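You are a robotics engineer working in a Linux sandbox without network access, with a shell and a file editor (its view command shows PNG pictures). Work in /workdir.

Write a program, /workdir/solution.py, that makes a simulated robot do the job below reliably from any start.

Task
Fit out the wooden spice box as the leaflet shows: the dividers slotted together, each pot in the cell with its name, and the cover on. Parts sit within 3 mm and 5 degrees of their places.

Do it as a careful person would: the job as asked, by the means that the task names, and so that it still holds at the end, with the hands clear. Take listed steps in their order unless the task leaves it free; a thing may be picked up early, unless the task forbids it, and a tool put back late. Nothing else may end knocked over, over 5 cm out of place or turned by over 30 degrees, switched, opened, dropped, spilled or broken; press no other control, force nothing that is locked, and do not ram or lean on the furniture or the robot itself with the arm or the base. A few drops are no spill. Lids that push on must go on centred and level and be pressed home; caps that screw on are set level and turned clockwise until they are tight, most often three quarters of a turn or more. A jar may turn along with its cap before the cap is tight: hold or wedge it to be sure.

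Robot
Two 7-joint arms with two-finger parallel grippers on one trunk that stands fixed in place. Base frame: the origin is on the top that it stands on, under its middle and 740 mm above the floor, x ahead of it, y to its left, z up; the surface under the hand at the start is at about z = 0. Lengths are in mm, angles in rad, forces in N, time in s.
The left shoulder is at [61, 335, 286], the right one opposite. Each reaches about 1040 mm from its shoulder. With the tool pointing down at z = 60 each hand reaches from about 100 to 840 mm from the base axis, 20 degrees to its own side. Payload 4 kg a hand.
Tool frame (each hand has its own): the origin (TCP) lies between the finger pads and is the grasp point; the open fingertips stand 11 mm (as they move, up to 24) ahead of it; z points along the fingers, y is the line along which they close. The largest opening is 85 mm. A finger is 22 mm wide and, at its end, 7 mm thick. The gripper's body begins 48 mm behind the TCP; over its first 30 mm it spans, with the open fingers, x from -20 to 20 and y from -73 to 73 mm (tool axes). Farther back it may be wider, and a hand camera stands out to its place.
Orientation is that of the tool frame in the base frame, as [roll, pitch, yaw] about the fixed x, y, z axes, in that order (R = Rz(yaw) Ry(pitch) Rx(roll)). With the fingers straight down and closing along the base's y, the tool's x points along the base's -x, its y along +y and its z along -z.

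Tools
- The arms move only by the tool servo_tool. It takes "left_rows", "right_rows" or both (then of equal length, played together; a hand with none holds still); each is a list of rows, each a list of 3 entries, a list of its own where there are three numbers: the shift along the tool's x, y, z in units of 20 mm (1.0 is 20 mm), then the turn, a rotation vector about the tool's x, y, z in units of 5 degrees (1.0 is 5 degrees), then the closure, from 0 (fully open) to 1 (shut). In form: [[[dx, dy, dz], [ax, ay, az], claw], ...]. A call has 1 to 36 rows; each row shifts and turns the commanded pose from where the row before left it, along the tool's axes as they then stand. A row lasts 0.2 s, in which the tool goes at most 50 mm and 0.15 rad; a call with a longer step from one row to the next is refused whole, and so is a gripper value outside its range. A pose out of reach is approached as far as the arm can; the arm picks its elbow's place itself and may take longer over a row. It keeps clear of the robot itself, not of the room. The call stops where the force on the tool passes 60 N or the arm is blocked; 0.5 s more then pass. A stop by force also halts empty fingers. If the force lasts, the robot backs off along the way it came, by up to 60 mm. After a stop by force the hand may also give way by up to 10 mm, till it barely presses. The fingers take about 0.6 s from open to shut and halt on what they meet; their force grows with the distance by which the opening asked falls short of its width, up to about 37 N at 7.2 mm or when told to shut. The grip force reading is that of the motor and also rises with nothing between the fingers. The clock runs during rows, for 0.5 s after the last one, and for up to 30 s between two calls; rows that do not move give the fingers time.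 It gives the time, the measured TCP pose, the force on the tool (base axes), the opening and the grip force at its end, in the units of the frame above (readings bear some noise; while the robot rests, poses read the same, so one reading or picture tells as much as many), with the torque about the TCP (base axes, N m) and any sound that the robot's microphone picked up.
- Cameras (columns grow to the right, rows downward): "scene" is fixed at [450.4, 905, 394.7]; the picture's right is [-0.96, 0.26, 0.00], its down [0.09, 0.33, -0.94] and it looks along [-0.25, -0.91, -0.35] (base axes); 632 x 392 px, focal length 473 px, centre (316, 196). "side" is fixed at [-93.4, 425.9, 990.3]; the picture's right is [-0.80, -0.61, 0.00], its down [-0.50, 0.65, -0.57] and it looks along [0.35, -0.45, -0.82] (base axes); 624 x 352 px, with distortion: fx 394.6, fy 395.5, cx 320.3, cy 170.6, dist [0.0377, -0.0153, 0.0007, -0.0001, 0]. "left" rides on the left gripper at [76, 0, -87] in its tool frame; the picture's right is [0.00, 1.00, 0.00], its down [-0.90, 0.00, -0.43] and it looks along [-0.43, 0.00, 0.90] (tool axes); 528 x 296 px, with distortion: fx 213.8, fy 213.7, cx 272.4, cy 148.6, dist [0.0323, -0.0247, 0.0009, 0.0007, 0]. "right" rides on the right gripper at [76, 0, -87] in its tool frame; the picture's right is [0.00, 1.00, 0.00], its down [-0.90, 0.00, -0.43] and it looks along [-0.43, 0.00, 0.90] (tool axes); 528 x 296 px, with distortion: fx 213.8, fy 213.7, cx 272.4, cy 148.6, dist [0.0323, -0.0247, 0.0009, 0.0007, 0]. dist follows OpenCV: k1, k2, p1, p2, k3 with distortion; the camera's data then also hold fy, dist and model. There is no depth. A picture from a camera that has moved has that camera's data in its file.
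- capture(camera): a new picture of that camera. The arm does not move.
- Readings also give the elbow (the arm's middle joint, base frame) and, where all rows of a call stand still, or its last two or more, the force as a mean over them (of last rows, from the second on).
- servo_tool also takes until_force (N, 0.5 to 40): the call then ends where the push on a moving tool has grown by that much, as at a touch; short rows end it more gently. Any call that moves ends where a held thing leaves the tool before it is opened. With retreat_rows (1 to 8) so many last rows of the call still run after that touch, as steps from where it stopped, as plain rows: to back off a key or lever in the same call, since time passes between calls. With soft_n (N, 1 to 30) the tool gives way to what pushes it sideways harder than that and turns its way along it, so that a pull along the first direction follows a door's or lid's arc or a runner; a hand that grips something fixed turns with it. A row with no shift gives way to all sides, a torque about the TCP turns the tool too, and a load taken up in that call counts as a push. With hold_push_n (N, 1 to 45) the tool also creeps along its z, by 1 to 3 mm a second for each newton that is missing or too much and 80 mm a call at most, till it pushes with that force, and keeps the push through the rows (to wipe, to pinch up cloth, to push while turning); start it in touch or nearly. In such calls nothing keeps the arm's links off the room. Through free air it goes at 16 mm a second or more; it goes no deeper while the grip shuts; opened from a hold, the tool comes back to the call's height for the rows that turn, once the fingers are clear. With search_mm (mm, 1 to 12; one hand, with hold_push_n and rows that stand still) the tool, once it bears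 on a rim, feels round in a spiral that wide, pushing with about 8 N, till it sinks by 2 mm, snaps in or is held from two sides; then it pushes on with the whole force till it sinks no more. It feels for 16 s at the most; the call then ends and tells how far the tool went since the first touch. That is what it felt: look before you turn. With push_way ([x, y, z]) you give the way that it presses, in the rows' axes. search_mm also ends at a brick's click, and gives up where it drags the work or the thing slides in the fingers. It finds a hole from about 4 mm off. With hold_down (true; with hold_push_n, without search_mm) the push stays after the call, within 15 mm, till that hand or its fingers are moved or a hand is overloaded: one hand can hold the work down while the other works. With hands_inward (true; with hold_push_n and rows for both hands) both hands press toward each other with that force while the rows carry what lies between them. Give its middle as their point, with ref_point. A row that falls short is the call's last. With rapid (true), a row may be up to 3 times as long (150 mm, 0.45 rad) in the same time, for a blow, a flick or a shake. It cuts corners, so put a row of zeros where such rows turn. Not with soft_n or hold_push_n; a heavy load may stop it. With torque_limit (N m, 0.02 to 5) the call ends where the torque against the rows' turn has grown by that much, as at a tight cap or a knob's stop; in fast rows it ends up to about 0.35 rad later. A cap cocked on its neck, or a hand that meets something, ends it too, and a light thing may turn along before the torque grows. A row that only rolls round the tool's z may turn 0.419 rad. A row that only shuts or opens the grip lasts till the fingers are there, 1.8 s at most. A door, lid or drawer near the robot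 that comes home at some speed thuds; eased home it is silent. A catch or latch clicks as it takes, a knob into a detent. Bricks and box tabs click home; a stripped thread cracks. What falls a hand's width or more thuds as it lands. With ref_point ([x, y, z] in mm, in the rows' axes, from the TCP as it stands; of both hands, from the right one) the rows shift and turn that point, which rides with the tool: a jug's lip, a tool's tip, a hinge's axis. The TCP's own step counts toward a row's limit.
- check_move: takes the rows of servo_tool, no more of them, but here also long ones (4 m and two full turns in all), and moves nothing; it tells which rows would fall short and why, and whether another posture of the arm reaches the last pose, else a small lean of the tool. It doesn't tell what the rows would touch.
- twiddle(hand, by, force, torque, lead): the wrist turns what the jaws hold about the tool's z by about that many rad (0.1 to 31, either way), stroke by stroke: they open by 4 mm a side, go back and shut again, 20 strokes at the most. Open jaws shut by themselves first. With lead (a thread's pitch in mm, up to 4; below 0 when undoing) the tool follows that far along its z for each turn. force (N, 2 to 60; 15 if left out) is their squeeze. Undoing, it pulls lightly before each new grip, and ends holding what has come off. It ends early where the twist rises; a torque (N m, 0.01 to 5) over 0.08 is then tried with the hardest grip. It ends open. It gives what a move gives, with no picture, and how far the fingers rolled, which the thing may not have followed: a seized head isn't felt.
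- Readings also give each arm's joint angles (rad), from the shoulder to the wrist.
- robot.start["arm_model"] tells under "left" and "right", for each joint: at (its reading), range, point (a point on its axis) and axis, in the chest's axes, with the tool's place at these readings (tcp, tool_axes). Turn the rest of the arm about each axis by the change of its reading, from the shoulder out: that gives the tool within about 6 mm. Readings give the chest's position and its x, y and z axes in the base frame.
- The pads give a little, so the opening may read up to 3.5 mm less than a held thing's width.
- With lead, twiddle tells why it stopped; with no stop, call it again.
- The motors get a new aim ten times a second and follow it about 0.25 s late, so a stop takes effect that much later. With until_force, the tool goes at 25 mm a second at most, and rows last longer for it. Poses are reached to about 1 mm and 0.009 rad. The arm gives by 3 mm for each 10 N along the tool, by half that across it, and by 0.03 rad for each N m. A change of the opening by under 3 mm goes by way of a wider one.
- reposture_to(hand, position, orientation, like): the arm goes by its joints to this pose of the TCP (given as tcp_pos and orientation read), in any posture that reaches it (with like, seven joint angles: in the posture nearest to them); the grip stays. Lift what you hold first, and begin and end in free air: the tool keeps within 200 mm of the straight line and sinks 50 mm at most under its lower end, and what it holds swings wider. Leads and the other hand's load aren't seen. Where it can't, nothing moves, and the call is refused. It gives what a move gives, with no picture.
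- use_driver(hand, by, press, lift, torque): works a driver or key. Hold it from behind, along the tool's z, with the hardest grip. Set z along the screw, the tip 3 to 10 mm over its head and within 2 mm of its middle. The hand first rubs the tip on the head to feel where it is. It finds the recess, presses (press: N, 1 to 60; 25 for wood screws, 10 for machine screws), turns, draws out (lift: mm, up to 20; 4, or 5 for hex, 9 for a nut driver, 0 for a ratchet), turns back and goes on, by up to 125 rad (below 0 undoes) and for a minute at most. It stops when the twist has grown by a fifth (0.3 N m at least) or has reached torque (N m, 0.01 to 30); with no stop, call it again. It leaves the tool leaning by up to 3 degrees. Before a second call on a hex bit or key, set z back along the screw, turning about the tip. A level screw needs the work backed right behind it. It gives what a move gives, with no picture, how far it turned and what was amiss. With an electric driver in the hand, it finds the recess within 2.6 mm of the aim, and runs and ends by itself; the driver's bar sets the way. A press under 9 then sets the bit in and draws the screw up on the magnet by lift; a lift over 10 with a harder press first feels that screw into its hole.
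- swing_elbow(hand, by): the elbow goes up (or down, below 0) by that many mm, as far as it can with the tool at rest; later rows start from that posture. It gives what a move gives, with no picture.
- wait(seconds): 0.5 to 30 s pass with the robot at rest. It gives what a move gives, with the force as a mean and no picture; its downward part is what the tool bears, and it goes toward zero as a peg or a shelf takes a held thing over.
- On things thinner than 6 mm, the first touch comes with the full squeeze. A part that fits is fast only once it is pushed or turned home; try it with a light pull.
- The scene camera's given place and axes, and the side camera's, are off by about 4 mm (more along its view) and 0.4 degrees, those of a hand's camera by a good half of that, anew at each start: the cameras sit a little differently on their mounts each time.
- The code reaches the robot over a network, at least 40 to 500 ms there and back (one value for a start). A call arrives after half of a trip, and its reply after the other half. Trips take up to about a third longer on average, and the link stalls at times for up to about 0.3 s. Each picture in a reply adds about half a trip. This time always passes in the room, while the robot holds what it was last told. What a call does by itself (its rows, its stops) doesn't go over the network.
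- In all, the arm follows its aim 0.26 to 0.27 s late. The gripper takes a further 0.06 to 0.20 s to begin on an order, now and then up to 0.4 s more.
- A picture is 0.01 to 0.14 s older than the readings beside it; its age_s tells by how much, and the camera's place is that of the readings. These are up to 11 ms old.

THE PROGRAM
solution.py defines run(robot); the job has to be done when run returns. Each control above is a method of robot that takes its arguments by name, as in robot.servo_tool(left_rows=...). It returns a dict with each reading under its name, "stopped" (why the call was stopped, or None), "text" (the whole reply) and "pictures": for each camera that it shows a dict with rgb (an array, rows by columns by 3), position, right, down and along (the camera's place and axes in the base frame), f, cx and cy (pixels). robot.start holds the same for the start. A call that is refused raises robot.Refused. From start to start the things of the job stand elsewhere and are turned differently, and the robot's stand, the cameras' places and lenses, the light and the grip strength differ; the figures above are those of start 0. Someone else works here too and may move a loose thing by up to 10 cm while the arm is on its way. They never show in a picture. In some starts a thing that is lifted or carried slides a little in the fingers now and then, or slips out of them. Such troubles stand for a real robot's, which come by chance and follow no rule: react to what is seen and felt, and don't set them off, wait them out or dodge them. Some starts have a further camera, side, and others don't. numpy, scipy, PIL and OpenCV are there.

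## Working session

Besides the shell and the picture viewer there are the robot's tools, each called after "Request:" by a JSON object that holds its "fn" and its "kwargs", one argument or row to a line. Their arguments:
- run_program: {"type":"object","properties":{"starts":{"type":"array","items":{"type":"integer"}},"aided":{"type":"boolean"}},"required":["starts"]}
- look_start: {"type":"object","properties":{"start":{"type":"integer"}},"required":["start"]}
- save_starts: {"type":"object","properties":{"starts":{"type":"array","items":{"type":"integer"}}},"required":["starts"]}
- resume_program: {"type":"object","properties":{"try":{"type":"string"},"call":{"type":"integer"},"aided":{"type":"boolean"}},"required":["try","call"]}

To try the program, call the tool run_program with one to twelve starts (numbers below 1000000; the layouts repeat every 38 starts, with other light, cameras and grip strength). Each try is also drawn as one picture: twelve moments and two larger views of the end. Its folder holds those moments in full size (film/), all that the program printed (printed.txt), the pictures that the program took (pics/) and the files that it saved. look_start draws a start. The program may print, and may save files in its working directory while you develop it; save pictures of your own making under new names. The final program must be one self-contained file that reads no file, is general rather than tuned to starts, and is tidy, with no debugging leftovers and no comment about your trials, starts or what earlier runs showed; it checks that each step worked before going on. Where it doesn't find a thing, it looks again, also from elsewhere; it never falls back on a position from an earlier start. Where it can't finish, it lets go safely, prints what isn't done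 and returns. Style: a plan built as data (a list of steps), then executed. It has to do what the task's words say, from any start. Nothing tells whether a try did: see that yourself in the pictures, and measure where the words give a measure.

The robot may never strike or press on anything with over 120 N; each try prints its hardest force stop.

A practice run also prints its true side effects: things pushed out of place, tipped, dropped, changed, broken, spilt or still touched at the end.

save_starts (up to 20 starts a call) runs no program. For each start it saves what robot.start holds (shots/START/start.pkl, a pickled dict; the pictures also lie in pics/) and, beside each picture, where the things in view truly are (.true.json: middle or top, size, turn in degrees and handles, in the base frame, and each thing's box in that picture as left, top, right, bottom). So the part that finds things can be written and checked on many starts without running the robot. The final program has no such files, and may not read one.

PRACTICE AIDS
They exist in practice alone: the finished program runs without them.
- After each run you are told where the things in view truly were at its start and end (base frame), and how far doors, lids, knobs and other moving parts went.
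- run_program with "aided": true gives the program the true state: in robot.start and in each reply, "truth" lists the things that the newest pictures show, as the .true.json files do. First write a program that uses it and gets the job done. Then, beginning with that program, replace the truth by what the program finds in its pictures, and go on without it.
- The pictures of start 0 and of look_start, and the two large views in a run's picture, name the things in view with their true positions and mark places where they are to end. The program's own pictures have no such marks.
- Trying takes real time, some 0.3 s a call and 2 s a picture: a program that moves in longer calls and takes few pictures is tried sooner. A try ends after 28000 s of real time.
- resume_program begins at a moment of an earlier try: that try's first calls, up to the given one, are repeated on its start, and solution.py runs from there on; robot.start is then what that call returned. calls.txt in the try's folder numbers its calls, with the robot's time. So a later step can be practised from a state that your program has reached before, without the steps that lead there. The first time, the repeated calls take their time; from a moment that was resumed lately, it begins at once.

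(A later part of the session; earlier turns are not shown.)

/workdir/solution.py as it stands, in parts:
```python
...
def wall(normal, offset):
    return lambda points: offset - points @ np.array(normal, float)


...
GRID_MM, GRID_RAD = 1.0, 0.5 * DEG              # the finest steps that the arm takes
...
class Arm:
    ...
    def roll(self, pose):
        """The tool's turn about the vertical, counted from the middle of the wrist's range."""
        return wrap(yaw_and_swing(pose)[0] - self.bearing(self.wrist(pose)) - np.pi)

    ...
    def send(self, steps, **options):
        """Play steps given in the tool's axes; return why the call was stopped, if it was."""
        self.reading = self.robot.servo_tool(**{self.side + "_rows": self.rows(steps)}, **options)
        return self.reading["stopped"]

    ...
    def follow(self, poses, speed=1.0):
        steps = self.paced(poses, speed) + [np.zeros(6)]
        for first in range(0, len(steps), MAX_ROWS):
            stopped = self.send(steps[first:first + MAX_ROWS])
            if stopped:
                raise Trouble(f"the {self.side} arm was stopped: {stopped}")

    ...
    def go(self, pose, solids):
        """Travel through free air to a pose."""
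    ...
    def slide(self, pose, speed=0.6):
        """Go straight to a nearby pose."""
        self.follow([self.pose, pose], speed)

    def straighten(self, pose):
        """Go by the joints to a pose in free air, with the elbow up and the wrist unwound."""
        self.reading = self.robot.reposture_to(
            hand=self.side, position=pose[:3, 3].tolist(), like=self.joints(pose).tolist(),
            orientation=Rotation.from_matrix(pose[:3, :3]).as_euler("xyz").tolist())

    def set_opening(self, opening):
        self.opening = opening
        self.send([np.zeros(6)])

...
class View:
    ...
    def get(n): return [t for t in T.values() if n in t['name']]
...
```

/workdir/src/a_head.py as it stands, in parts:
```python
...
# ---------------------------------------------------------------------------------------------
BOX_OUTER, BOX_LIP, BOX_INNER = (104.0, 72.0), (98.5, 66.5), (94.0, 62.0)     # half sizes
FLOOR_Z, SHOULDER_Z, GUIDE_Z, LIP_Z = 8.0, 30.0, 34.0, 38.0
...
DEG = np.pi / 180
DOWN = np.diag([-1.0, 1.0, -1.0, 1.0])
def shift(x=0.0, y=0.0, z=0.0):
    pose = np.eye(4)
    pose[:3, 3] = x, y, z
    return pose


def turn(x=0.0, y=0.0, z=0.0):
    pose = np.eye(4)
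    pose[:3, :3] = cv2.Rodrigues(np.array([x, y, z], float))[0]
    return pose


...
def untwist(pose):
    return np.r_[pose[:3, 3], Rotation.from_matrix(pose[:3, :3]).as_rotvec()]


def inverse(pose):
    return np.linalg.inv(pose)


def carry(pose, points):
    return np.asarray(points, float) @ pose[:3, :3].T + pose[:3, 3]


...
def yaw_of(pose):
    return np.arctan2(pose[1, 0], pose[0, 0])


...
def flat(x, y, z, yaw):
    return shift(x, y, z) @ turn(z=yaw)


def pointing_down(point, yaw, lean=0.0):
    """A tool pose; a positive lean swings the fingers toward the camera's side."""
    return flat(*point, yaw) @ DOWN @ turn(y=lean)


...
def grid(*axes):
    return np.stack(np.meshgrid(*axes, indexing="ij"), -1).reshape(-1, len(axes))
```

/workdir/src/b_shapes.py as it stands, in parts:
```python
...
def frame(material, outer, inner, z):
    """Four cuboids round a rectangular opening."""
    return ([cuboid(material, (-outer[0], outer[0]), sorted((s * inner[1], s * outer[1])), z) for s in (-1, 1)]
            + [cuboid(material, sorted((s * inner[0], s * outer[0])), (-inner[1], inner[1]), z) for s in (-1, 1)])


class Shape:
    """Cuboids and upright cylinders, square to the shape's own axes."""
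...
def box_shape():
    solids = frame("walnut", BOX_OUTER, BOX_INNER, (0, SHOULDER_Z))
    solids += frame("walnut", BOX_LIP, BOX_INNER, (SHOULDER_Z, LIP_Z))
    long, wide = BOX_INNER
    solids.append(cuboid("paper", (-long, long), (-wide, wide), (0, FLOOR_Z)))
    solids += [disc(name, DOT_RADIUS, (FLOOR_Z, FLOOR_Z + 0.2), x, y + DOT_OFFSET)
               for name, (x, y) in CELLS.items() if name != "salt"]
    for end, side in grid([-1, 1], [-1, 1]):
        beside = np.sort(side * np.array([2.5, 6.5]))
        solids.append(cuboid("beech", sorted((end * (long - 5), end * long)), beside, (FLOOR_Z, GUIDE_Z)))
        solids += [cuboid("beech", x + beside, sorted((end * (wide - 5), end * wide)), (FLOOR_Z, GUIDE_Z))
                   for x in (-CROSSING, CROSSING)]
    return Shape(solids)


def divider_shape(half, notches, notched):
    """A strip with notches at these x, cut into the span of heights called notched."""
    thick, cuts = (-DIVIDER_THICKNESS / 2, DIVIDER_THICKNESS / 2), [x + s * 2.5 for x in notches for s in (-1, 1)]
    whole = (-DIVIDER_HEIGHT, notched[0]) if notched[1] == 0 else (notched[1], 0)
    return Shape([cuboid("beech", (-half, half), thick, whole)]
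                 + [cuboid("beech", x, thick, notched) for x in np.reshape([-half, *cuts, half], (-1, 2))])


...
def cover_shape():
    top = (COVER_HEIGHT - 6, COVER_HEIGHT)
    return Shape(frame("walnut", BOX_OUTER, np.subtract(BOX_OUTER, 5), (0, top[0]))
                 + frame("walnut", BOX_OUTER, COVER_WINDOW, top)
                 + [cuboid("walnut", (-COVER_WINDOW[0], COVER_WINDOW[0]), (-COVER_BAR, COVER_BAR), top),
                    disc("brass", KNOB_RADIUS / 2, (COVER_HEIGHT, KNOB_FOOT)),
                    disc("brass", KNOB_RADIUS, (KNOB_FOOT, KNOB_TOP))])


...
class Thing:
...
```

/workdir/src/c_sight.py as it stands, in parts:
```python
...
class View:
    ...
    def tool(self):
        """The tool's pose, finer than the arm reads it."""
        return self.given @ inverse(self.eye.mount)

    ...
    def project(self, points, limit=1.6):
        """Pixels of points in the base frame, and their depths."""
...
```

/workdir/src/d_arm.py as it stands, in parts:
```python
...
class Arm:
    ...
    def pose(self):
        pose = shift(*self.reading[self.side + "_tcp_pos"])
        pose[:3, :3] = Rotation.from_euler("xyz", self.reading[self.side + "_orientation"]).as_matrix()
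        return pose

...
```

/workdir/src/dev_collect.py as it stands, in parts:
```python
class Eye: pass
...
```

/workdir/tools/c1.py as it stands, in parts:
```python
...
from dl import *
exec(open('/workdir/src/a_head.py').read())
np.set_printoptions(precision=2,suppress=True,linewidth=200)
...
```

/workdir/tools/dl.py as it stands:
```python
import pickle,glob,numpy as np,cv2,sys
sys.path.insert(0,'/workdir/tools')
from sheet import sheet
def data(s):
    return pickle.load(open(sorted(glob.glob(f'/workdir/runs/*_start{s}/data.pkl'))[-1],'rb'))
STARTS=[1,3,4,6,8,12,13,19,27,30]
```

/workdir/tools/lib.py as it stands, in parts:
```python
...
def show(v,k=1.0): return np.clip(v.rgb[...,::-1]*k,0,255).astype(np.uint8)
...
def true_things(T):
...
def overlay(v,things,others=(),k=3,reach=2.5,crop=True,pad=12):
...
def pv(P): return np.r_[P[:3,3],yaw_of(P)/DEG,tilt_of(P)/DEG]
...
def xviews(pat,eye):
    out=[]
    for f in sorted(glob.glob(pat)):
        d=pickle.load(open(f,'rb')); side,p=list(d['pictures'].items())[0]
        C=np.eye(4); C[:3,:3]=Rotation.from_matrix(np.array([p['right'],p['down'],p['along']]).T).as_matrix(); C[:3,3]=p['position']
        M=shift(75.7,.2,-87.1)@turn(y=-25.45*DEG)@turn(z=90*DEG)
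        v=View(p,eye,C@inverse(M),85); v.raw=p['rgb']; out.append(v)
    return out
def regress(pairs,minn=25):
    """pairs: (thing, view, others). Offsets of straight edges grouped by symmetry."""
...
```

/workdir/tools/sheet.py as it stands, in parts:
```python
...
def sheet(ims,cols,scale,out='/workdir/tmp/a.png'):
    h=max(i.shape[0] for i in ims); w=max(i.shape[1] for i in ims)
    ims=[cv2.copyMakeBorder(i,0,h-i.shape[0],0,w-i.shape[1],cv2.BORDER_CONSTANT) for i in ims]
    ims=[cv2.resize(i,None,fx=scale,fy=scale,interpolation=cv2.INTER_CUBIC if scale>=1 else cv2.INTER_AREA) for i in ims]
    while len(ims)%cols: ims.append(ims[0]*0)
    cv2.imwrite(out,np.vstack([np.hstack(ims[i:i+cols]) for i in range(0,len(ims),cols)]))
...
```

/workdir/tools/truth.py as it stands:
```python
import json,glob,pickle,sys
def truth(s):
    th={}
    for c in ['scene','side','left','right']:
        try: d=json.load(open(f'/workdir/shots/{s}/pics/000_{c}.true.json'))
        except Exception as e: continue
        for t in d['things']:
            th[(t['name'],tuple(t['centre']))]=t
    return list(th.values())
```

View /workdir/tmp/a.png

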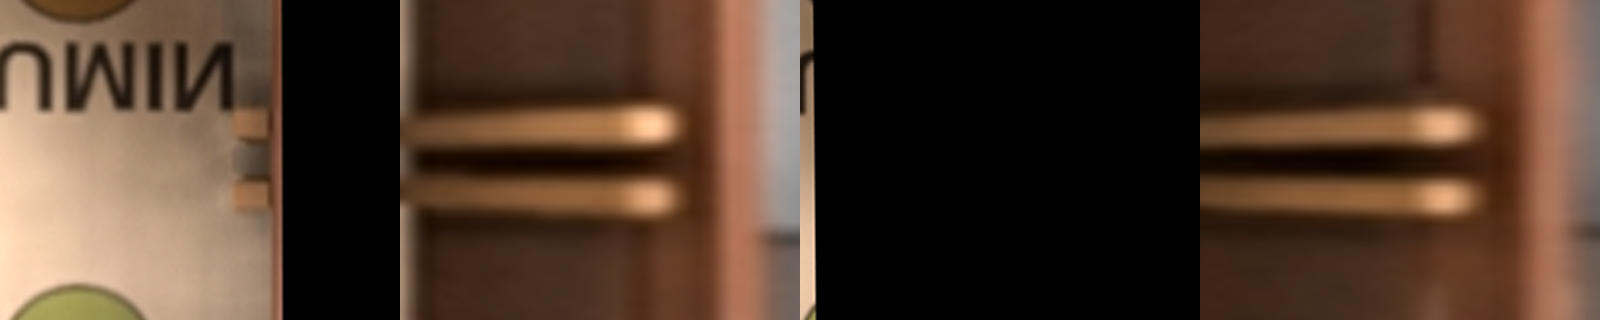

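```bash
cd /workdir && sed -n '/^def run/,$p' runs/007_start2/solution.py | head -60; head -70 runs/007_start2/printed.txt | cut -c1-200
```

```text
def run(robot):
    x=X(robot); h='left'
    Z=[[0,0,0],[0,0,0],0]
    x.go(h,[400,50,330],down(60)); 
    p=np.array([400,250,80.]);R=down(137)
    x.last=robot.servo_tool(left_rows=x.rows(h,p,R)+[Z,Z]); show(x,h,p,R,'move')
    def step(d,r,tag,n=1,**kw):
        x.last=robot.servo_tool(left_rows=[[list(R.T@np.array(d)/20),list(R.T@np.array(r)/5),x.claw[h]]]*n,**kw)
        q,Q=x.pose(h); print(tag,np.round(q-p,1),np.round(Rot.from_matrix(Q@R.T).as_rotvec()*1000),x.last['stopped'],x.last['left_ft_force'],x.last['left_wrist_torque'],x.last['clock'])
    for i in range(10): step([.3,0,0],[0,0,0],'x+.3')
    for i in range(6): step([-.3,0,0],[0,0,0],'x-.3')
    for i in range(9): step([0,0,0],[0,0,.15],'rz+.15')
    for i in range(6): step([0,0,0],[0,0,-.15],'rz-.15')
    x.claw[h]=1; step([0,0,0],[0,0,0],'shut')
    p=np.array([420,160,60.]); x.go(h,p,R)
    step([0,0,-4],[0,0,0],'touch',10,until_force=3); print(x.last['text'])
    step([0,0,0],[0,0,0],'zero',3)
    for i in range(3): step([0,0,-1],[0,0,0],'z-1')
    for i in range(4): step([1,0,0],[0,0,0],'x+1')
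    for i in range(3): step([0,0,1],[0,0,0],'z+1')
    step([0,0,0],[0,0,0],'hold',5,hold_push_n=4); print(x.last['text'][-300:])
    step([0,0,0],[0,0,0],'zero',3)
    step([0,0,1],[0,0,0],'z+1')
    step([0,0,20],[0,0,0],'z+20')
go left [400  50 330] err [-0.2 -0.2 -0.2] [ 0.05 -0.26  0.19] None clk 2.3 F [-0.4, 0.4, -0.3] gap 85.4 [] 2.0s
move [-0.2 -0.3 -0.3] [-4.  9. -3.] None t 5.4 q [0.309, 0.473, 0.113, 2.14, -0.11, 0.543, 0.641]
x+.3 [-0.1 -0.5 -0.2] [-4.  9. -3.] None [-0.5, -0.6, 0.5] [0.0, -0.03, 0.0] 6.3
x+.3 [-0.2 -0.4 -0.2] [-4.  9. -3.] None [0.9, 0.1, -0.9] [0.03, -0.01, 0.0] 7.2
x+.3 [ 0.8 -0.1  0. ] [-4.  9. -3.] None [-0.3, -0.7, 0.3] [-0.01, 0.02, 0.01] 8.1
x+.3 [ 0.8 -0.2 -0.1] [-4.  9. -3.] None [0.4, -0.4, -0.5] [-0.02, 0.01, -0.01] 9.0
x+.3 [ 0.8 -0.2  0. ] [-4.  9. -3.] None [-0.6, -0.6, 0.6] [0.01, 0.01, 0.01] 9.9
x+.3 [ 0.8 -0.2 -0.1] [-4.  9. -3.] None [-0.3, -1.1, -0.2] [0.0, -0.01, -0.02] 10.8
x+.3 [ 1.6 -0.1 -0.3] [-4.  9. -3.] None [0.3, 0.1, 1.8] [0.02, -0.01, 0.01] 11.7
x+.3 [ 1.6 -0.1 -0.3] [-4.  9. -3.] None [0.7, -0.2, 0.1] [-0.01, -0.01, -0.01] 12.6
x+.3 [ 1.6 -0.1 -0.3] [-4.  9. -3.] None [-0.8, -0.1, -0.7] [0.04, 0.0, 0.01] 13.5
x+.3 [ 2.7  0.2 -0.2] [-4.  9. -3.] None [-0.7, 0.0, -1.1] [-0.03, 0.01, 0.03] 14.4
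x-.3 [ 2.6  0.1 -0.3] [-4.  9. -3.] None [-0.6, 0.0, 0.6] [0.03, 0.01, 0.0] 15.3
x-.3 [ 1.6  0.2 -0.4] [-4.  9. -3.] None [0.4, -0.2, -0.7] [-0.01, 0.0, 0.01] 16.2
x-.3 [ 2.1  0.3 -0.4] [-4.  9. -3.] None [-0.2, 1.0, 0.0] [-0.04, -0.03, 0.02] 17.1
x-.3 [ 1.3  0.1 -0.6] [-4.  9. -3.] None [-0.1, 0.9, -0.3] [0.04, 0.0, -0.03] 18.0
x-.3 [ 1.3  0.1 -0.6] [-4.  9. -3.] None [0.5, 0.6, 0.1] [0.02, 0.01, -0.02] 18.9
x-.3 [ 1.2  0.2 -0.6] [-4.  9. -3.] None [0.2, -0.1, 0.2] [0.0, -0.01, 0.02] 19.8
rz+.15 [ 1.3  0.2 -0.6] [-4.  9. -3.] None [-0.1, -0.5, -0.6] [-0.01, -0.01, 0.01] 20.7
rz+.15 [ 1.3  0.2 -0.6] [-4.  9. -3.] None [-0.4, 0.8, 0.5] [-0.02, 0.03, 0.02] 21.6
rz+.15 [ 1.2  0.1 -0.6] [-4.  9.  6.] None [0.4, 0.5, 0.3] [0.04, 0.02, -0.01] 22.5
rz+.15 [ 1.3  0.2 -0.6] [-4.  9.  6.] None [-0.2, 0.9, 0.9] [0.0, -0.01, -0.05] 23.4
rz+.15 [ 1.3  0.1 -0.6] [-4.  9.  6.] None [-1.4, -0.2, 0.4] [-0.03, 0.05, -0.01] 24.4
rz+.15 [ 0.1 -0.2 -0.7] [-4.  9. 14.] None [-0.2, -0.5, -0.2] [0.01, -0.02, 0.01] 25.3
rz+.15 [ 0.1 -0.2 -0.6] [-4.  9. 14.] None [0.3, 1.1, -0.8] [0.01, 0.0, -0.01] 26.2
rz+.15 [ 0.1 -0.2 -0.7] [-4.  9. 14.] None [0.2, -0.5, 0.2] [-0.02, 0.0, 0.0] 27.1
rz+.15 [ 0.1 -0.2 -0.7] [-4.  9. 23.] None [0.2, -0.9, 0.0] [-0.01, 0.01, 0.02] 28.0
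rz-.15 [ 0.1 -0.2 -0.7] [-4.  9. 23.] None [0.0, 0.3, -0.2] [-0.02, 0.02, -0.02] 28.9
rz-.15 [ 0.1 -0.2 -0.7] [-4.  8. 15.] None [0.0, 0.0, 0.5] [0.03, 0.0, 0.02] 29.8
rz-.15 [1.  0.2 0.5] [-4.  8. 15.] None [-0.1, -0.7, -0.2] [-0.03, 0.01, 0.01] 30.7
rz-.15 [1.  0.1 0.4] [-4.  8. 15.] None [0.0, -0.5, 0.3] [0.02, 0.02, 0.0] 31.6
rz-.15 [ 1.2  0.3 -0.9] [-4.  9.  6.] None [-0.4, -0.8, -0.5] [0.02, 0.0, -0.01] 32.5
rz-.15 [ 1.2  0.3 -0.8] [-4.  9.  6.] None [-0.5, -0.8, 0.1] [-0.03, 0.03, 0.02] 33.4
shut [ 0.8  0.3 -0.7] [-4.  9.  6.] None [0.2, 0.3, -0.2] [0.0, -0.02, 0.01] 34.9
go left [420. 160.  60.] err [ 0.2 -0.3  0. ] [ 0.32 -0.3  -0.09] None clk 36.3 F [0.3, 0.8, 1.1] gap 0.0 [] 1.2s
touch [ -0.4  -0.3 -24.3] [ 4. -4. -2.] stopped in row 8 (left hand): the force on the tool changed by as much as was asked; the commanded pose now lies on the row's line, as far along as the tool got
clock: 38.6
left_tcp_pos: [419.6, 159.7, 35.7]
left_orientation: [-3.136, 0.0, -0.752]
left_ft_force: [-0.7, -0.4, 0.6]
left_wrist_torque: [0.0, 0.01, -0.01]
left_finger_gap: 0.0
left_grasp_force: 28.2
left_joint angles: [0.518, 0.639, 0.105, 2.021, -0.124, 0.485, 0.429]
left_elbow: [281.5, 208.7, 622.9]
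right_tcp_pos: [409.8, -357.4, 332.2]
right_orientation: [-3.141, 0.002, 3.139]
right_ft_force: [-0.3, 0.2, 0.9]
right_wrist_torque: [0.0, 0.0, -0.02]
right_finger_gap: 85.4
right_grasp_force: 0.0
right_joint angles: [1.976, -0.661, 1.318, 1.698, 0.639, 1.623, 2.459]
right_elbow: [167.7, -558.1, 618.8]
left joints allow a turn about the tool's z of: [3.84, -4.538]
chest position: [0.1, -0.0, 285.7]
chest axes: [[1.0, 0.0, 0.0], [0.0, 1.0, 0.0], [0.0, 0.0, 1.0]]
stopped in row 8 (left hand): the force on the tool changed by as much as was asked; the commanded pose now lies on the row's line, as far along as the tool got
zero [  0.   -0.4 -24.2] [ 3. -5. -2.] None [0.2, -0.1, 0.6] [0.0, -0.01, 0.03] 39.9
z-1 [  0.   -0.4 -24.3] [ 3. -5. -2.] None [-0.3, -0.2, 1.6] [0.02, 0.0, 0.0] 40.8
z-1 [  0.   -0.4 -24.3] [ 3. -5. -2.] None [-0.4, 0.1, 5.2] [0.01, 0.04, 0.02] 41.7
z-1 [  0.   -0.4 -24.3] [ 3. -5. -2.] None [-0.8, 0.9, 7.0] [0.02, 0.08, 0.04] 42.6
x+1 [  0.   -0.4 -24.3] [ 3. -2. -2.] None [-3.3, 0.7, 8.2] [-0.01, 0.11, 0.04] 43.5
x+1 [  0.1  -0.4 -24.3] [ 1. -1. -2.] None [-5.2, 0.3, 9.3] [0.0, 0.11, 0.03] 44.4
x+1 [  0.2  -0.5 -24.3] [ 1.  2. -2.] None [-6.4, -0.3, 9.1] [-0.04, 0.11, 0.04] 45.4
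x+1 [  0.2  -0.4 -24.3] [ 1.  2. -4.] None [-6.9, -0.7, 9.9] [-0.07, 0.11, 0.0] 46.3
z+1 [  1.2  -0.2 -24.1] [ 1.  2. -6.] None [-5.1, 0.2, 7.5] [-0.06, 0.04, -0.05] 47.2
z+1 [  1.2  -0.3 -24.1] [ 1. -1. -4.] None [-3.3, 0.5, 3.0] [-0.02, 0.08, -0.03] 48.1
z+1 [  4.    0.  -24.2] [ 2. -5. -2.] None [0.6, -0.3, 0.9] [0.02, -0.02, 0.05] 49.0
hold [  4.   -0.3 -24.3] [ 2. -5. -2.] None [-0.8, 0.9, 4.0] [0.03, 0.04, -0.01] 50.7
4
```

```bash
cd /workdir && python3 - <<'E'
s=open('src/a_head.py').read()
a=s.index('BOX_OUTER, BOX_LIP'); b=s.index('CELLS =')
s=s[:a]+'''BOX_OUTER, BOX_LIP, BOX_INNER = (103.8, 71.8), (98.25, 66.25), (94.1, 62.1)     # half sizes
FLOOR_Z, SHOULDER_Z, GUIDE_Z, LIP_Z = 8.5, 30.7, 33.7, 37.7
DOT_RADIUS, DOT_OFFSET = 12.2, -0.95
DIVIDER_HEIGHT, DIVIDER_THICKNESS, NOTCH, CROSSING = 25.6, 4.0, 5.8, 32.0
DIVIDER_HALF = {"long": 93.2, "short": 61.2}
RACK_PITCH, BOARD_Z = 48.0, 12.0
POT_RADIUS, JAR_RADIUS, WINDOW_RADIUS = 24.5, 23.8, 20.9
POT_HEIGHT, LID_HEIGHT = 47.5, 11.3
COVER_TOP, COVER_WINDOW, COVER_INNER = (103.4, 71.4), (88.3, 56.4), (99.5, 67.2)
COVER_BAR, COVER_HEIGHT = 8.85, 34.0
KNOB_RADIUS, KNOB_FOOT, KNOB_TOP = 10.8, 45.0, 58.0
LEAFLET_HALF, LEAFLET_FOOT, LEAFLET_LEAN, LEAFLET_HEIGHT = 210.0, 193.0, 153.0, 265.0
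'''+s[b:]
open('src/a_head.py','w').write(s)
s=open('src/b_shapes.py').read()
s=s.replace("(FLOOR_Z, FLOOR_Z + 0.2)","(FLOOR_Z, FLOOR_Z + 0.05)").replace("x + s * 2.5 for x in notches","x + s * NOTCH / 2 for x in notches")
s=s.replace('''    top = (COVER_HEIGHT - 6, COVER_HEIGHT)
    return Shape(frame("walnut", BOX_OUTER, np.subtract(BOX_OUTER, 5), (0, top[0]))
                 + frame("walnut", BOX_OUTER, COVER_WINDOW, top)''','''    top = (COVER_HEIGHT - 5, COVER_HEIGHT)
    return Shape(frame("walnut", BOX_OUTER, COVER_INNER, (0, top[0]))
                 + frame("walnut", COVER_TOP, COVER_WINDOW, top)''')
open('src/b_shapes.py','w').write(s)
E
cat > tools/f6.py <<'E'
import sys,time; sys.path.insert(0,'/workdir/tools')
from lib import *
from truth import truth
th=true_things(truth(2)); e=Eye(); box=[t for t in th if t.kind=='box'][0]
bv=xviews('/workdir/runs/006_start2/x_box*.pkl',e)
q=fit(box,bv,calibrate=e,reaches=(8,6,4,2.5,2)); c=untwist(e.correction);print(q,pv(box.pose),c[:3],c[3:]/DEG)
d=[]
for v in bv:
    b=Thing('box',box.pose); q=fit(b,[v],reaches=(2.5,2)); d.append((pv(b.pose)-pv(box.pose))[[0,1,3]])
print(np.std(d,0),np.abs(d).max(0))
cv=xviews('/workdir/runs/006_start2/x_cov*.pkl',e)
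cov=[t for t in th if t.kind=='cover'][0]; print(fit(cov,cv,freedom=ANYHOW,reaches=(10,8,6,4,2.5,2)),pv(cov.pose),cov.t); regress([(cov,v,[]) for v in cv])
def rect(v,P,xs,ys):
    g=grid(ys,xs)[:,::-1]; pts=carry(P,np.c_[g,np.full(len(g),0)]).reshape(len(ys),len(xs),3)
    return cv2.remap(show(v,1.8),v.project(pts)[0].astype(np.float32),None,cv2.INTER_CUBIC)
ims=[]
for v in cv[2::3]:
    ey=carry(inverse(cov.pose),v.origin); a=np.arctan2(ey[1],ey[0])
    im=rect(v,cov.pose@turn(z=a+np.pi/2)@turn(x=np.pi/2),np.arange(-25,25,.1),np.arange(75,20,-.1))
    c=overlay(v,[cov],k=10,crop=False); u=(v.project(carry(cov.pose,[0,0,48]))[0]*10).astype(int); ims.append(c[u[1]-275:u[1]+275,u[0]-250:u[0]+250])
sheet(ims,3,1,'/workdir/tmp/a.png')
E
python3 tools/f6.py
```

```text
0.8707944585807181 [ 334.68 -129.71   -0.    -90.01    0.  ] [-0.16  1.27  4.79] [-0.24  0.06  0.11]
[0.1  0.14 0.05] [0.19 0.34 0.12]
0.8269593956562795 [ 264.89  116.36    8.03 -162.34    3.51] {'name': 'glazed cover', 'centre': [263.0, 116.0, 37.0], 'size': [208.0, 144.0, 59.0], 'yaw': -162.0, 'tilt': 3, 'foot_top_z': [0.0, 73.0], 'box': [507, -14, 560, 82]}
('x', 8.8, 34.0) 311 [-0.07  0.03] mad 0.29 -> 0.28
('x', 8.9, 29.0) 68 [0.09 0.17] mad 0.07 -> 0.09
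('x', 8.9, 34.0) 299 [0.06 0.02] mad 0.29 -> 0.32
('x', 56.4, 29.0) 53 [-0.12 -0.38] mad 0.52 -> 0.34
('x', 56.4, 34.0) 479 [-0.03  0.09] mad 0.25 -> 0.25
('x', 67.2, 0.0) 243 [-0.08  0.09] mad 0.14 -> 0.13
('x', 71.4, 34.0) 751 [ 0.17 -0.02] mad 0.32 -> 0.27
('x', 71.8, 0.0) 87 [0.17 0.48] mad 0.20 -> 0.06
('y', 88.3, 34.0) 400 [-0.09 -0.18] mad 0.25 -> 0.24
('y', 99.5, 0.0) 166 [ 1.05 -1.35] mad 0.90 -> 1.33
('y', 103.4, 34.0) 520 [-0.17  0.09] mad 0.31 -> 0.35
('z', 103.8, 71.8) 46 [-0.33 -0.11] mad 0.66 -> 0.24
```

View /workdir/tmp/a.png

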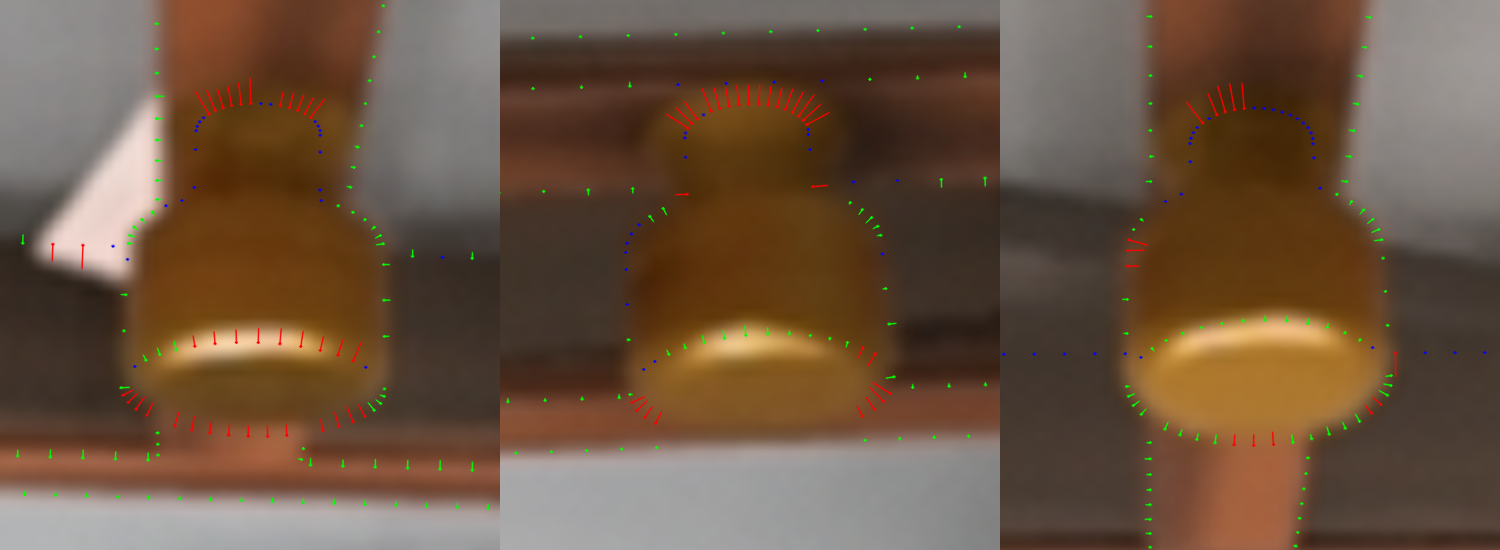

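```bash
cd /workdir && sed -i 's/^KNOB_RADIUS, KNOB_FOOT, KNOB_TOP = .*/KNOB_RADIUS, KNOB_FOOT, KNOB_TOP = 10.8, 45.0, 57.2/' src/a_head.py && sed -i 's/disc("brass", KNOB_RADIUS \/ 2, (COVER_HEIGHT/disc("brass", 7.5, (COVER_HEIGHT/' src/b_shapes.py && cat > src/dev_ins.py <<'E'
def run(robot):
    import pickle,time
    np.set_printoptions(precision=2,suppress=True,linewidth=200)
    tr=robot.start['truth']; tr=tr.get('things',[]) if isinstance(tr,dict) else tr
    T={}
    for t in tr: T.setdefault(t['name'],[]).append(t)
    def P(t): return flat(t['centre'][0],t['centre'][1],t['foot_top_z'][0],t['yaw']*DEG)
    L,R=Arm(robot,'left'),Arm(robot,'right'); log=[]; floor=[wall([0,0,-1],0)]; A=L
    def look(tag):
        r=robot.capture(camera='left'); pic=r['pictures']['left']
        log.append(dict(tag=tag,side='left',pose=A.pose,gap=A.gap,pic=pic)); pickle.dump(dict(log=log,truth=tr),open('ins.pkl','wb'))
        return View(pic,A.eye,A.pose,A.gap)
    R.follow([R.pose,shift(z=380-R.pose[2,3])@R.pose]); R.straighten(pointing_down((350,-524,430),90*DEG))
    box=Thing('box',P(T['wooden spice box'][0])); by=yaw_of(box.pose)
    def best(poses): return min(poses,key=lambda p:abs(A.roll(p)))
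    vs=[]
    for y,h,off in((90,190,.2),(90,190,.7),(180,200,.3),(0,200,.3)):
        p=pointing_down(box.pose[:3,3],by+y*DEG)@shift(-76+off*h,0,87-h)
        if y==90 and abs(A.roll(p))>1.6: p=pointing_down(box.pose[:3,3],by+270*DEG)@shift(-76+off*h,0,87-h)
        if abs(A.roll(p))>2.7: continue
        A.go(p,floor); vs.append(look('cal'))
    q=fit(box,vs,calibrate=A.eye,reaches=(8,6,4,2.5,2)); c=untwist(A.eye.correction); print('cal',q,c[:3],c[3:]/DEG)
    def nudge(d,dyaw=0):
        Rm=A.pose[:3,:3]; A.send([np.r_[Rm.T@np.array(d,float),Rm.T@np.array([0,0,dyaw])],np.zeros(6)])
    def sixs(P): u=untwist(P); return np.r_[u[:3],u[3:]/DEG]
    for kind,t,goal in(('long',T['long divider'][0],box.pose@shift(z=FLOOR_Z+DIVIDER_HEIGHT)),('short',T['short divider'][0],box.pose@flat(32,0,FLOOR_Z+DIVIDER_HEIGHT,np.pi/2))):
        d=Thing(kind,P(t)@shift(z=25.6)); off={'long':14,'short':16}[kind]
        def hold(pose): return pose@DOWN@shift(-off if kind=='long' else off,0,16-23.7)
        d.pose=min([d.pose,d.pose@turn(z=np.pi)],key=lambda p:abs(A.roll(hold(p))))
        A.opening=24; A.go(shift(z=150)@A.pose if A.pose[2,3]<100 else A.pose,floor); A.go(shift(z=70)@hold(d.pose),floor); v=look('div')
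        print('div',fit(d,[v]),sixs(d.pose))
        A.slide(shift(z=25)@hold(d.pose)); v=look('div'); print('div',fit(d,[v],reaches=(3,2)),sixs(d.pose))
        A.slide(hold(d.pose),.3); v=look('grasp'); print('div',fit(d,[v],reaches=(3,2)),sixs(d.pose),'hold err',sixs(inverse(hold(d.pose))@v.tool))
        grip0=inverse(v.tool)@d.pose
        A.set_opening(0); print('gap',A.gap,A.force,A.reading['left_grasp_force'])
        A.slide(shift(z=70)@A.pose,.5); v=look('held'); h=Thing(kind,v.tool@grip0)
        FREE=np.array([5,1.5,.3,.005,.002,.02])
        print('held',fit(h,[v],freedom=FREE,reaches=(4,2.5,2)),sixs(inverse(v.tool)@h.pose@DOWN),sixs(grip0@DOWN)); grip=inverse(v.tool)@h.pose
        goal=min([goal,goal@turn(z=np.pi)],key=lambda p:abs(A.roll(p@inverse(grip)))); rel=inverse(box.pose)@goal
        A.go(shift(z=90)@goal@inverse(grip),floor); A.slide(shift(z=33)@goal@inverse(grip),.4)
        others=[Thing('long',box.pose@shift(z=FLOOR_Z+DIVIDER_HEIGHT))] if kind=='short' else []
        def measure(tag):
            v=look(tag); h.pose=v.tool@grip; qh=fit(h,[v],[box]+others,freedom=FREE,reaches=(3,2)); qb=fit(box,[v],[h]+others,reaches=(3,2))
            print('   ',tag,'q %.2f %.2f'%(qh,qb),'grip',sixs(inverse(v.tool)@h.pose@DOWN),'box',sixs(box.pose)[[0,1,5]],'err',sixs(inverse(box.pose@rel)@h.pose))
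            return v
        def align(extra=np.eye(4)):
            for k in range(4):
                v=measure('hover'); want=shift(z=32.5)@box.pose@rel@extra@inverse(h.pose)@v.tool
                dr=np.round(untwist(want@inverse(v.tool))[3:]/GRID_RAD)*GRID_RAD
                turned=shift(*v.tool[:3,3])@turn(*dr)@shift(*-v.tool[:3,3])@h.pose
                dp=np.round(carry(box.pose@rel@extra,[0,0,-26])+[0,0,32.5]-carry(turned,[0,0,-26]))
                if not dp[:2].any() and not dr.any() or k==3: return
                Rm=A.pose[:3,:3]; A.send([np.r_[Rm.T@dp,Rm.T@dr],np.zeros(6)])
        for dx,dy,dyaw in((0,0,0),(0,.7,0),(0,-1.2,0),(.8,0,0),(-1.3,0,0),(0,0,.6),(0,0,0)):
            align(flat(dx,dy,0,dyaw*DEG)); z0=A.pose[2,3]; b0=carry(h.pose,[0,0,-25.6])[2]
            A.send([np.zeros(6)]*3); f0,t0=A.force,A.torque
            st=A.send([np.array([0,0,1.,0,0,0])]*34,until_force=3); b=b0+A.pose[2,3]-z0
            A.send([np.array([0,0,1.,0,0,0])]+[np.zeros(6)]*3); Rg=(box.pose@rel)[:3,:3]
            print('TRY',kind,dx,dy,dyaw,'bottom %.1f'%b,bool(st),'then %.1f'%(b0+A.pose[2,3]-z0),'F',(A.force-f0)@Rg,'T',(A.torque-t0)@Rg)
            if (dx,dy,dyaw)==(0,0,0) and log[-1].get('x') or len([l for l in log if l['tag']=='end'+kind])==6: break
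            look('end'+kind); A.send([np.array([0,0,(A.pose[2,3]-z0)/6,0,0,0])]*6+[np.zeros(6)])
        A.set_opening(20); A.slide(shift(z=100)@A.pose); look('done')
E
cat > build.sh <<'E'
#!/bin/bash
cd /workdir; cat src/[a-z]_*.py ${1:+src/dev_$1.py} > solution.py; python3 -c "import ast;ast.parse(open('solution.py').read())"; wc -l solution.py
E
chmod +x build.sh; ./build.sh ins
```

```text
783 solution.py
```

Request:
{"fn": "run_program", "kwargs": {
  "starts": [2,7],
  "aided": true
}}

```text
start 2: the program ran to its end; ended at 253 s after 160 calls; force stops 0; side effects: none; picture: runs/010_start2/film.png
truly, at the start (base frame, mm): wooden spice box middle [335.0, -130.0, 19.0], turned -90.0 degrees; long divider middle [421.0, 348.0, 25.0], turned -89.0 degrees; short divider middle [373.0, 347.0, 25.0], turned -89.0 degrees; short divider middle [469.0, 349.0, 25.0], turned -89.0 degrees; turmeric pot middle [490.0, -409.0, 36.0], turned -96.0 degrees; chilli pot middle [373.0, -552.0, 24.0], turned 74.0 degrees; cardamom pot middle [478.0, -328.0, 36.0], turned -145.0 degrees; salt pot middle [281.0, -334.0, 24.0], turned -12.0 degrees; mustard pot middle [509.0, -549.0, 24.0], turned 2.0 degrees; cumin pot middle [372.0, -344.0, 36.0], turned 31.0 degrees; glazed cover middle [263.0, 116.0, 37.0], turned -162.0 degrees; spice box leaflet middle [638.0, -19.0, 133.0], turned -89.0 degrees; jar board middle [415.0, -400.0, 6.0], turned -90.0 degrees; divider board middle [423.0, 228.0, 11.0], turned -89.0 degrees
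truly, at the end (base frame, mm): wooden spice box middle [334.0, -129.0, 19.0], turned -90.0 degrees; long divider middle [334.0, -129.0, 21.0], turned 90.0 degrees; short divider middle [334.0, -161.0, 21.0], turned -180.0 degrees; short divider middle [469.0, 349.0, 25.0], turned -89.0 degrees; turmeric pot middle [490.0, -409.0, 36.0], turned -96.0 degrees; chilli pot middle [373.0, -552.0, 24.0], turned 74.0 degrees; cardamom pot middle [478.0, -328.0, 36.0], turned -145.0 degrees; salt pot middle [281.0, -334.0, 24.0], turned -12.0 degrees; mustard pot middle [509.0, -549.0, 24.0], turned 2.0 degrees; cumin pot middle [372.0, -344.0, 36.0], turned 31.0 degrees; glazed cover middle [263.0, 116.0, 37.0], turned -162.0 degrees; jar board middle [415.0, -400.0, 6.0], turned -90.0 degrees; spice box leaflet middle [638.0, -19.0, 133.0], turned -89.0 degrees; divider board middle [423.0, 228.0, 11.0], turned -89.0 degrees
33.17 -128.65  -89.67] err [ 0.39  0.6  31.16 -0.21  0.02 -0.25]
    hover q 0.81 0.82 grip [-16.73   0.37   7.34   0.24  -0.16  -0.17] box [ 333.21 -128.72  -89.62] err [-0.22 -1.11 32.06 -0.23  0.02 -0.18]
TRY short 0 -1.2 0 bottom 34.7 True then 34.9 F [ 2.5  -0.51  1.2 ] T [ 0.02 -0.08  0.02]
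    hover q 0.94 0.82 grip [-16.74   0.33   7.34   0.24  -0.16  -0.16] box [ 333.26 -128.63  -89.66] err [-0.07 -1.49 31.49 -0.23  0.01 -0.18]
    hover q 0.83 0.84 grip [-16.7    0.32   7.34   0.23  -0.16  -0.1 ] box [ 333.43 -128.7   -89.67] err [ 0.58  0.87 32.62 -0.22 -0.01 -0.22]
    hover q 0.81 0.82 grip [-16.79   0.33   7.34   0.23  -0.16  -0.1 ] box [ 333.23 -128.75  -89.65] err [ 0.82 -0.06 32.58 -0.21  0.02 -0.23]
TRY short 0.8 0 0 bottom 31.5 True then 31.0 F [ 0.5 -0.3  1.2] T [-0.06  0.02  0.03]
    hover q 0.85 0.83 grip [-16.77   0.31   7.34   0.23  -0.16  -0.12] box [ 333.14 -128.5   -89.68] err [ 1.29  0.09 32.8  -0.2   0.01 -0.19]
    hover q 0.80 0.81 grip [-16.68   0.31   7.33   0.23  -0.16  -0.12] box [ 333.35 -128.64  -89.64] err [-1.95 -0.53 32.42 -0.2  -0.   -0.23]
    hover q 0.85 0.83 grip [-16.69   0.31   7.34   0.23  -0.16  -0.11] box [ 333.44 -128.57  -89.67] err [-1.17  0.69 32.51 -0.24 -0.   -0.2 ]
    hover q 0.84 0.83 grip [-16.7    0.31   7.34   0.24  -0.16  -0.15] box [ 333.15 -128.67  -89.63] err [-0.96 -0.38 32.3  -0.22  0.01 -0.21]
TRY short -1.3 0 0 bottom 36.2 True then 36.1 F [1.7  1.09 1.5 ] T [-0.02  0.06  0.01]
    hover q 0.81 0.83 grip [-16.73   0.27   7.34   0.23  -0.16  -0.11] box [ 333.39 -128.76  -89.64] err [-0.4  -0.31 31.72 -0.21  0.   -0.24]
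    hover q 0.81 0.82 grip [-16.71   0.28   7.34   0.24  -0.16  -0.17] box [ 333.28 -128.72  -89.64] err [-0.31 -0.19 32.76 -0.26 -0.02  0.83]
    hover q 0.76 0.84 grip [-16.73   0.27   7.34   0.23  -0.16  -0.11] box [ 333.1  -128.44  -89.66] err [-0.5   0.73 32.86  0.25  0.04  0.8 ]
    hover q 0.94 0.84 grip [-16.73   0.3    7.34   0.24  -0.16  -0.17] box [ 333.37 -128.51  -89.69] err [ 0.73 -0.8  33.11 -0.26  0.    0.87]
TRY short 0 0 0.6 bottom 34.8 True then 35.1 F [ 2.  -1.7  3.2] T [-0.05  0.03  0.02]
    hover q 0.94 0.82 grip [-16.73   0.29   7.34   0.24  -0.16  -0.19] box [ 333.23 -128.58  -89.62] err [ 0.05 -0.73 31.66 -0.27 -0.03  0.84]
    hover q 0.79 0.84 grip [-16.74   0.25   7.34   0.23  -0.16  -0.13] box [ 333.38 -128.65  -89.64] err [-0.   -0.14 32.56  0.24  0.04 -0.21]
TRY short 0 0 0 bottom 32.1 True then 31.3 F [-0.  -1.1  1.6] T [-0.05  0.02  0.04]

start 7: the program ran to its end; ended at 225 s after 178 calls; force stops 0; side effects: none; picture: runs/010_start7/film.png
truly, at the start (base frame, mm): wooden spice box middle [386.0, -131.0, 19.0], turned 153.0 degrees; long divider middle [415.0, 350.0, 25.0], turned -90.0 degrees; short divider middle [367.0, 350.0, 25.0], turned -90.0 degrees; short divider middle [463.0, 350.0, 25.0], turned -90.0 degrees; turmeric pot middle [468.0, -306.0, 36.0], turned -143.0 degrees; chilli pot middle [558.0, -342.0, 24.0], turned -123.0 degrees; cardamom pot middle [289.0, -346.0, 24.0], turned 105.0 degrees; salt pot middle [371.0, -515.0, 36.0], turned 132.0 degrees; mustard pot middle [496.0, -570.0, 24.0], turned -174.0 degrees; cumin pot middle [418.0, -382.0, 36.0], turned -179.0 degrees; glazed cover middle [285.0, 98.0, 38.0], turned 0.0 degrees; divider board middle [415.0, 230.0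, 11.0], turned -90.0 degrees; spice box leaflet middle [645.0, -53.0, 133.0], turned -90.0 degrees; jar board middle [415.0, -400.0, 6.0], turned -90.0 degrees
truly, at the end (base frame, mm): wooden spice box middle [387.0, -130.0, 19.0], turned 153.0 degrees; long divider middle [387.0, -131.0, 21.0], turned 153.0 degrees; short divider middle [358.0, -117.0, 21.0], turned 64.0 degrees; short divider middle [463.0, 350.0, 25.0], turned -90.0 degrees; turmeric pot middle [468.0, -306.0, 36.0], turned -143.0 degrees; chilli pot middle [558.0, -342.0, 24.0], turned -123.0 degrees; cardamom pot middle [289.0, -346.0, 24.0], turned 105.0 degrees; salt pot middle [371.0, -515.0, 36.0], turned 132.0 degrees; mustard pot middle [496.0, -570.0, 24.0], turned -174.0 degrees; cumin pot middle [418.0, -382.0, 36.0], turned -179.0 degrees; glazed cover middle [285.0, 98.0, 38.0], turned 0.0 degrees; spice box leaflet middle [645.0, -53.0, 133.0], turned -90.0 degrees; jar board middle [415.0, -400.0, 6.0], turned -90.0 degrees; divider board middle [415.0, 230.0, 11.0], turned -90.0 degrees
15 -131.34  153.83] err [ 0.4  -1.7  32.45  0.21  0.11 -0.04]
TRY short 0 -1.2 0 bottom 31.3 True then 31.3 F [-2.19 -0.53  1.7 ] T [-0.01 -0.07 -0.09]
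    hover q 0.96 0.80 grip [-16.4   -0.11   6.9   -0.3   -0.11   0.03] box [ 386.5  -131.11  153.62] err [ 0.21 -2.01 32.34  0.19  0.12  0.12]
    hover q 0.92 0.81 grip [-16.42  -0.09   6.9   -0.3   -0.11   0.06] box [ 386.55 -130.79  153.62] err [ 0.14 -0.62 33.27  0.22  0.1   0.09]
    hover q 0.96 0.80 grip [-16.44  -0.06   6.9   -0.3   -0.11   0.06] box [ 386.39 -130.97  153.6 ] err [ 0.6  -0.58 32.37  0.19  0.22  0.05]
    hover q 0.92 0.79 grip [-16.4   -0.     6.9   -0.3   -0.11   0.09] box [ 386.19 -130.61  153.61] err [ 0.46  0.31 31.71 -0.29  0.01 -0.14]
TRY short 0.8 0 0 bottom 39.5 True then 39.5 F [ 3.89  1.83 -0.4 ] T [-0.02 -0.04 -0.01]
    hover q 0.96 0.78 grip [-16.41   0.03   6.9   -0.31  -0.11   0.15] box [ 386.21 -130.66  153.61] err [ 0.39  0.07 31.3  -0.24 -0.11  0.03]
    hover q 0.88 0.82 grip [-18.15   0.1    6.89  -0.3   -0.11   0.09] box [ 386.36 -130.88  153.62] err [-0.36  0.66 31.94  0.36 -0.32 -0.13]
    hover q 0.92 0.80 grip [-18.18   0.11   6.89  -0.3   -0.11   0.09] box [ 386.24 -130.67  153.63] err [-0.02  0.77 32.58  0.07  0.21  0.  ]
    hover q 0.92 0.80 grip [-16.33   0.07   6.89  -0.3   -0.11   0.05] box [ 386.51 -130.6   153.63] err [-3.84  1.07 32.67  0.21  0.34  0.26]
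TRY short -1.3 0 0 bottom 36.7 True then 36.7 F [-1.92 -0.85  0.6 ] T [-0.02  0.04 -0.03]
    hover q 0.88 0.80 grip [-16.32   0.03   6.89  -0.3   -0.11   0.12] box [ 386.63 -130.09  153.51] err [-4.34 -0.23 31.67  0.18  0.35  0.32]
    hover q 0.92 0.75 grip [-16.41   0.01   6.89  -0.3   -0.11   0.05] box [ 386.68 -129.94  153.47] err [ 0.21 -0.9  33.64 -0.5   0.3   0.86]
    hover q 0.96 0.78 grip [-16.41   0.08   6.89  -0.3   -0.11   0.06] box [ 386.4 -129.9  153.5] err [ 0.18  0.33 32.65  0.24 -0.33  0.35]
    hover q 0.96 0.78 grip [-16.44   0.06   6.89  -0.3   -0.11   0.09] box [ 386.66 -130.22  153.49] err [ 0.29  0.2  33.24  0.13  0.24  0.78]
TRY short 0 0 0.6 bottom 34.3 True then 34.1 F [0.04 0.13 1.2 ] T [0.01 0.04 0.06]
    hover q 0.96 0.78 grip [-16.32   0.1    6.9   -0.3   -0.11   0.11] box [ 386.41 -129.88  153.49] err [-0.51  1.19 32.95 -0.01  0.61  0.81]
    hover q 0.96 0.78 grip [-16.37   0.06   6.9   -0.3   -0.11   0.11] box [ 386.66 -130.27  153.47] err [ 0.16  0.41 31.87  0.03 -0.09 -0.19]
TRY short 0 0 0 bottom 33.3 True then 33.3 F [-2.41 -1.88  2.3 ] T [-0.02  0.07  0.07]
```

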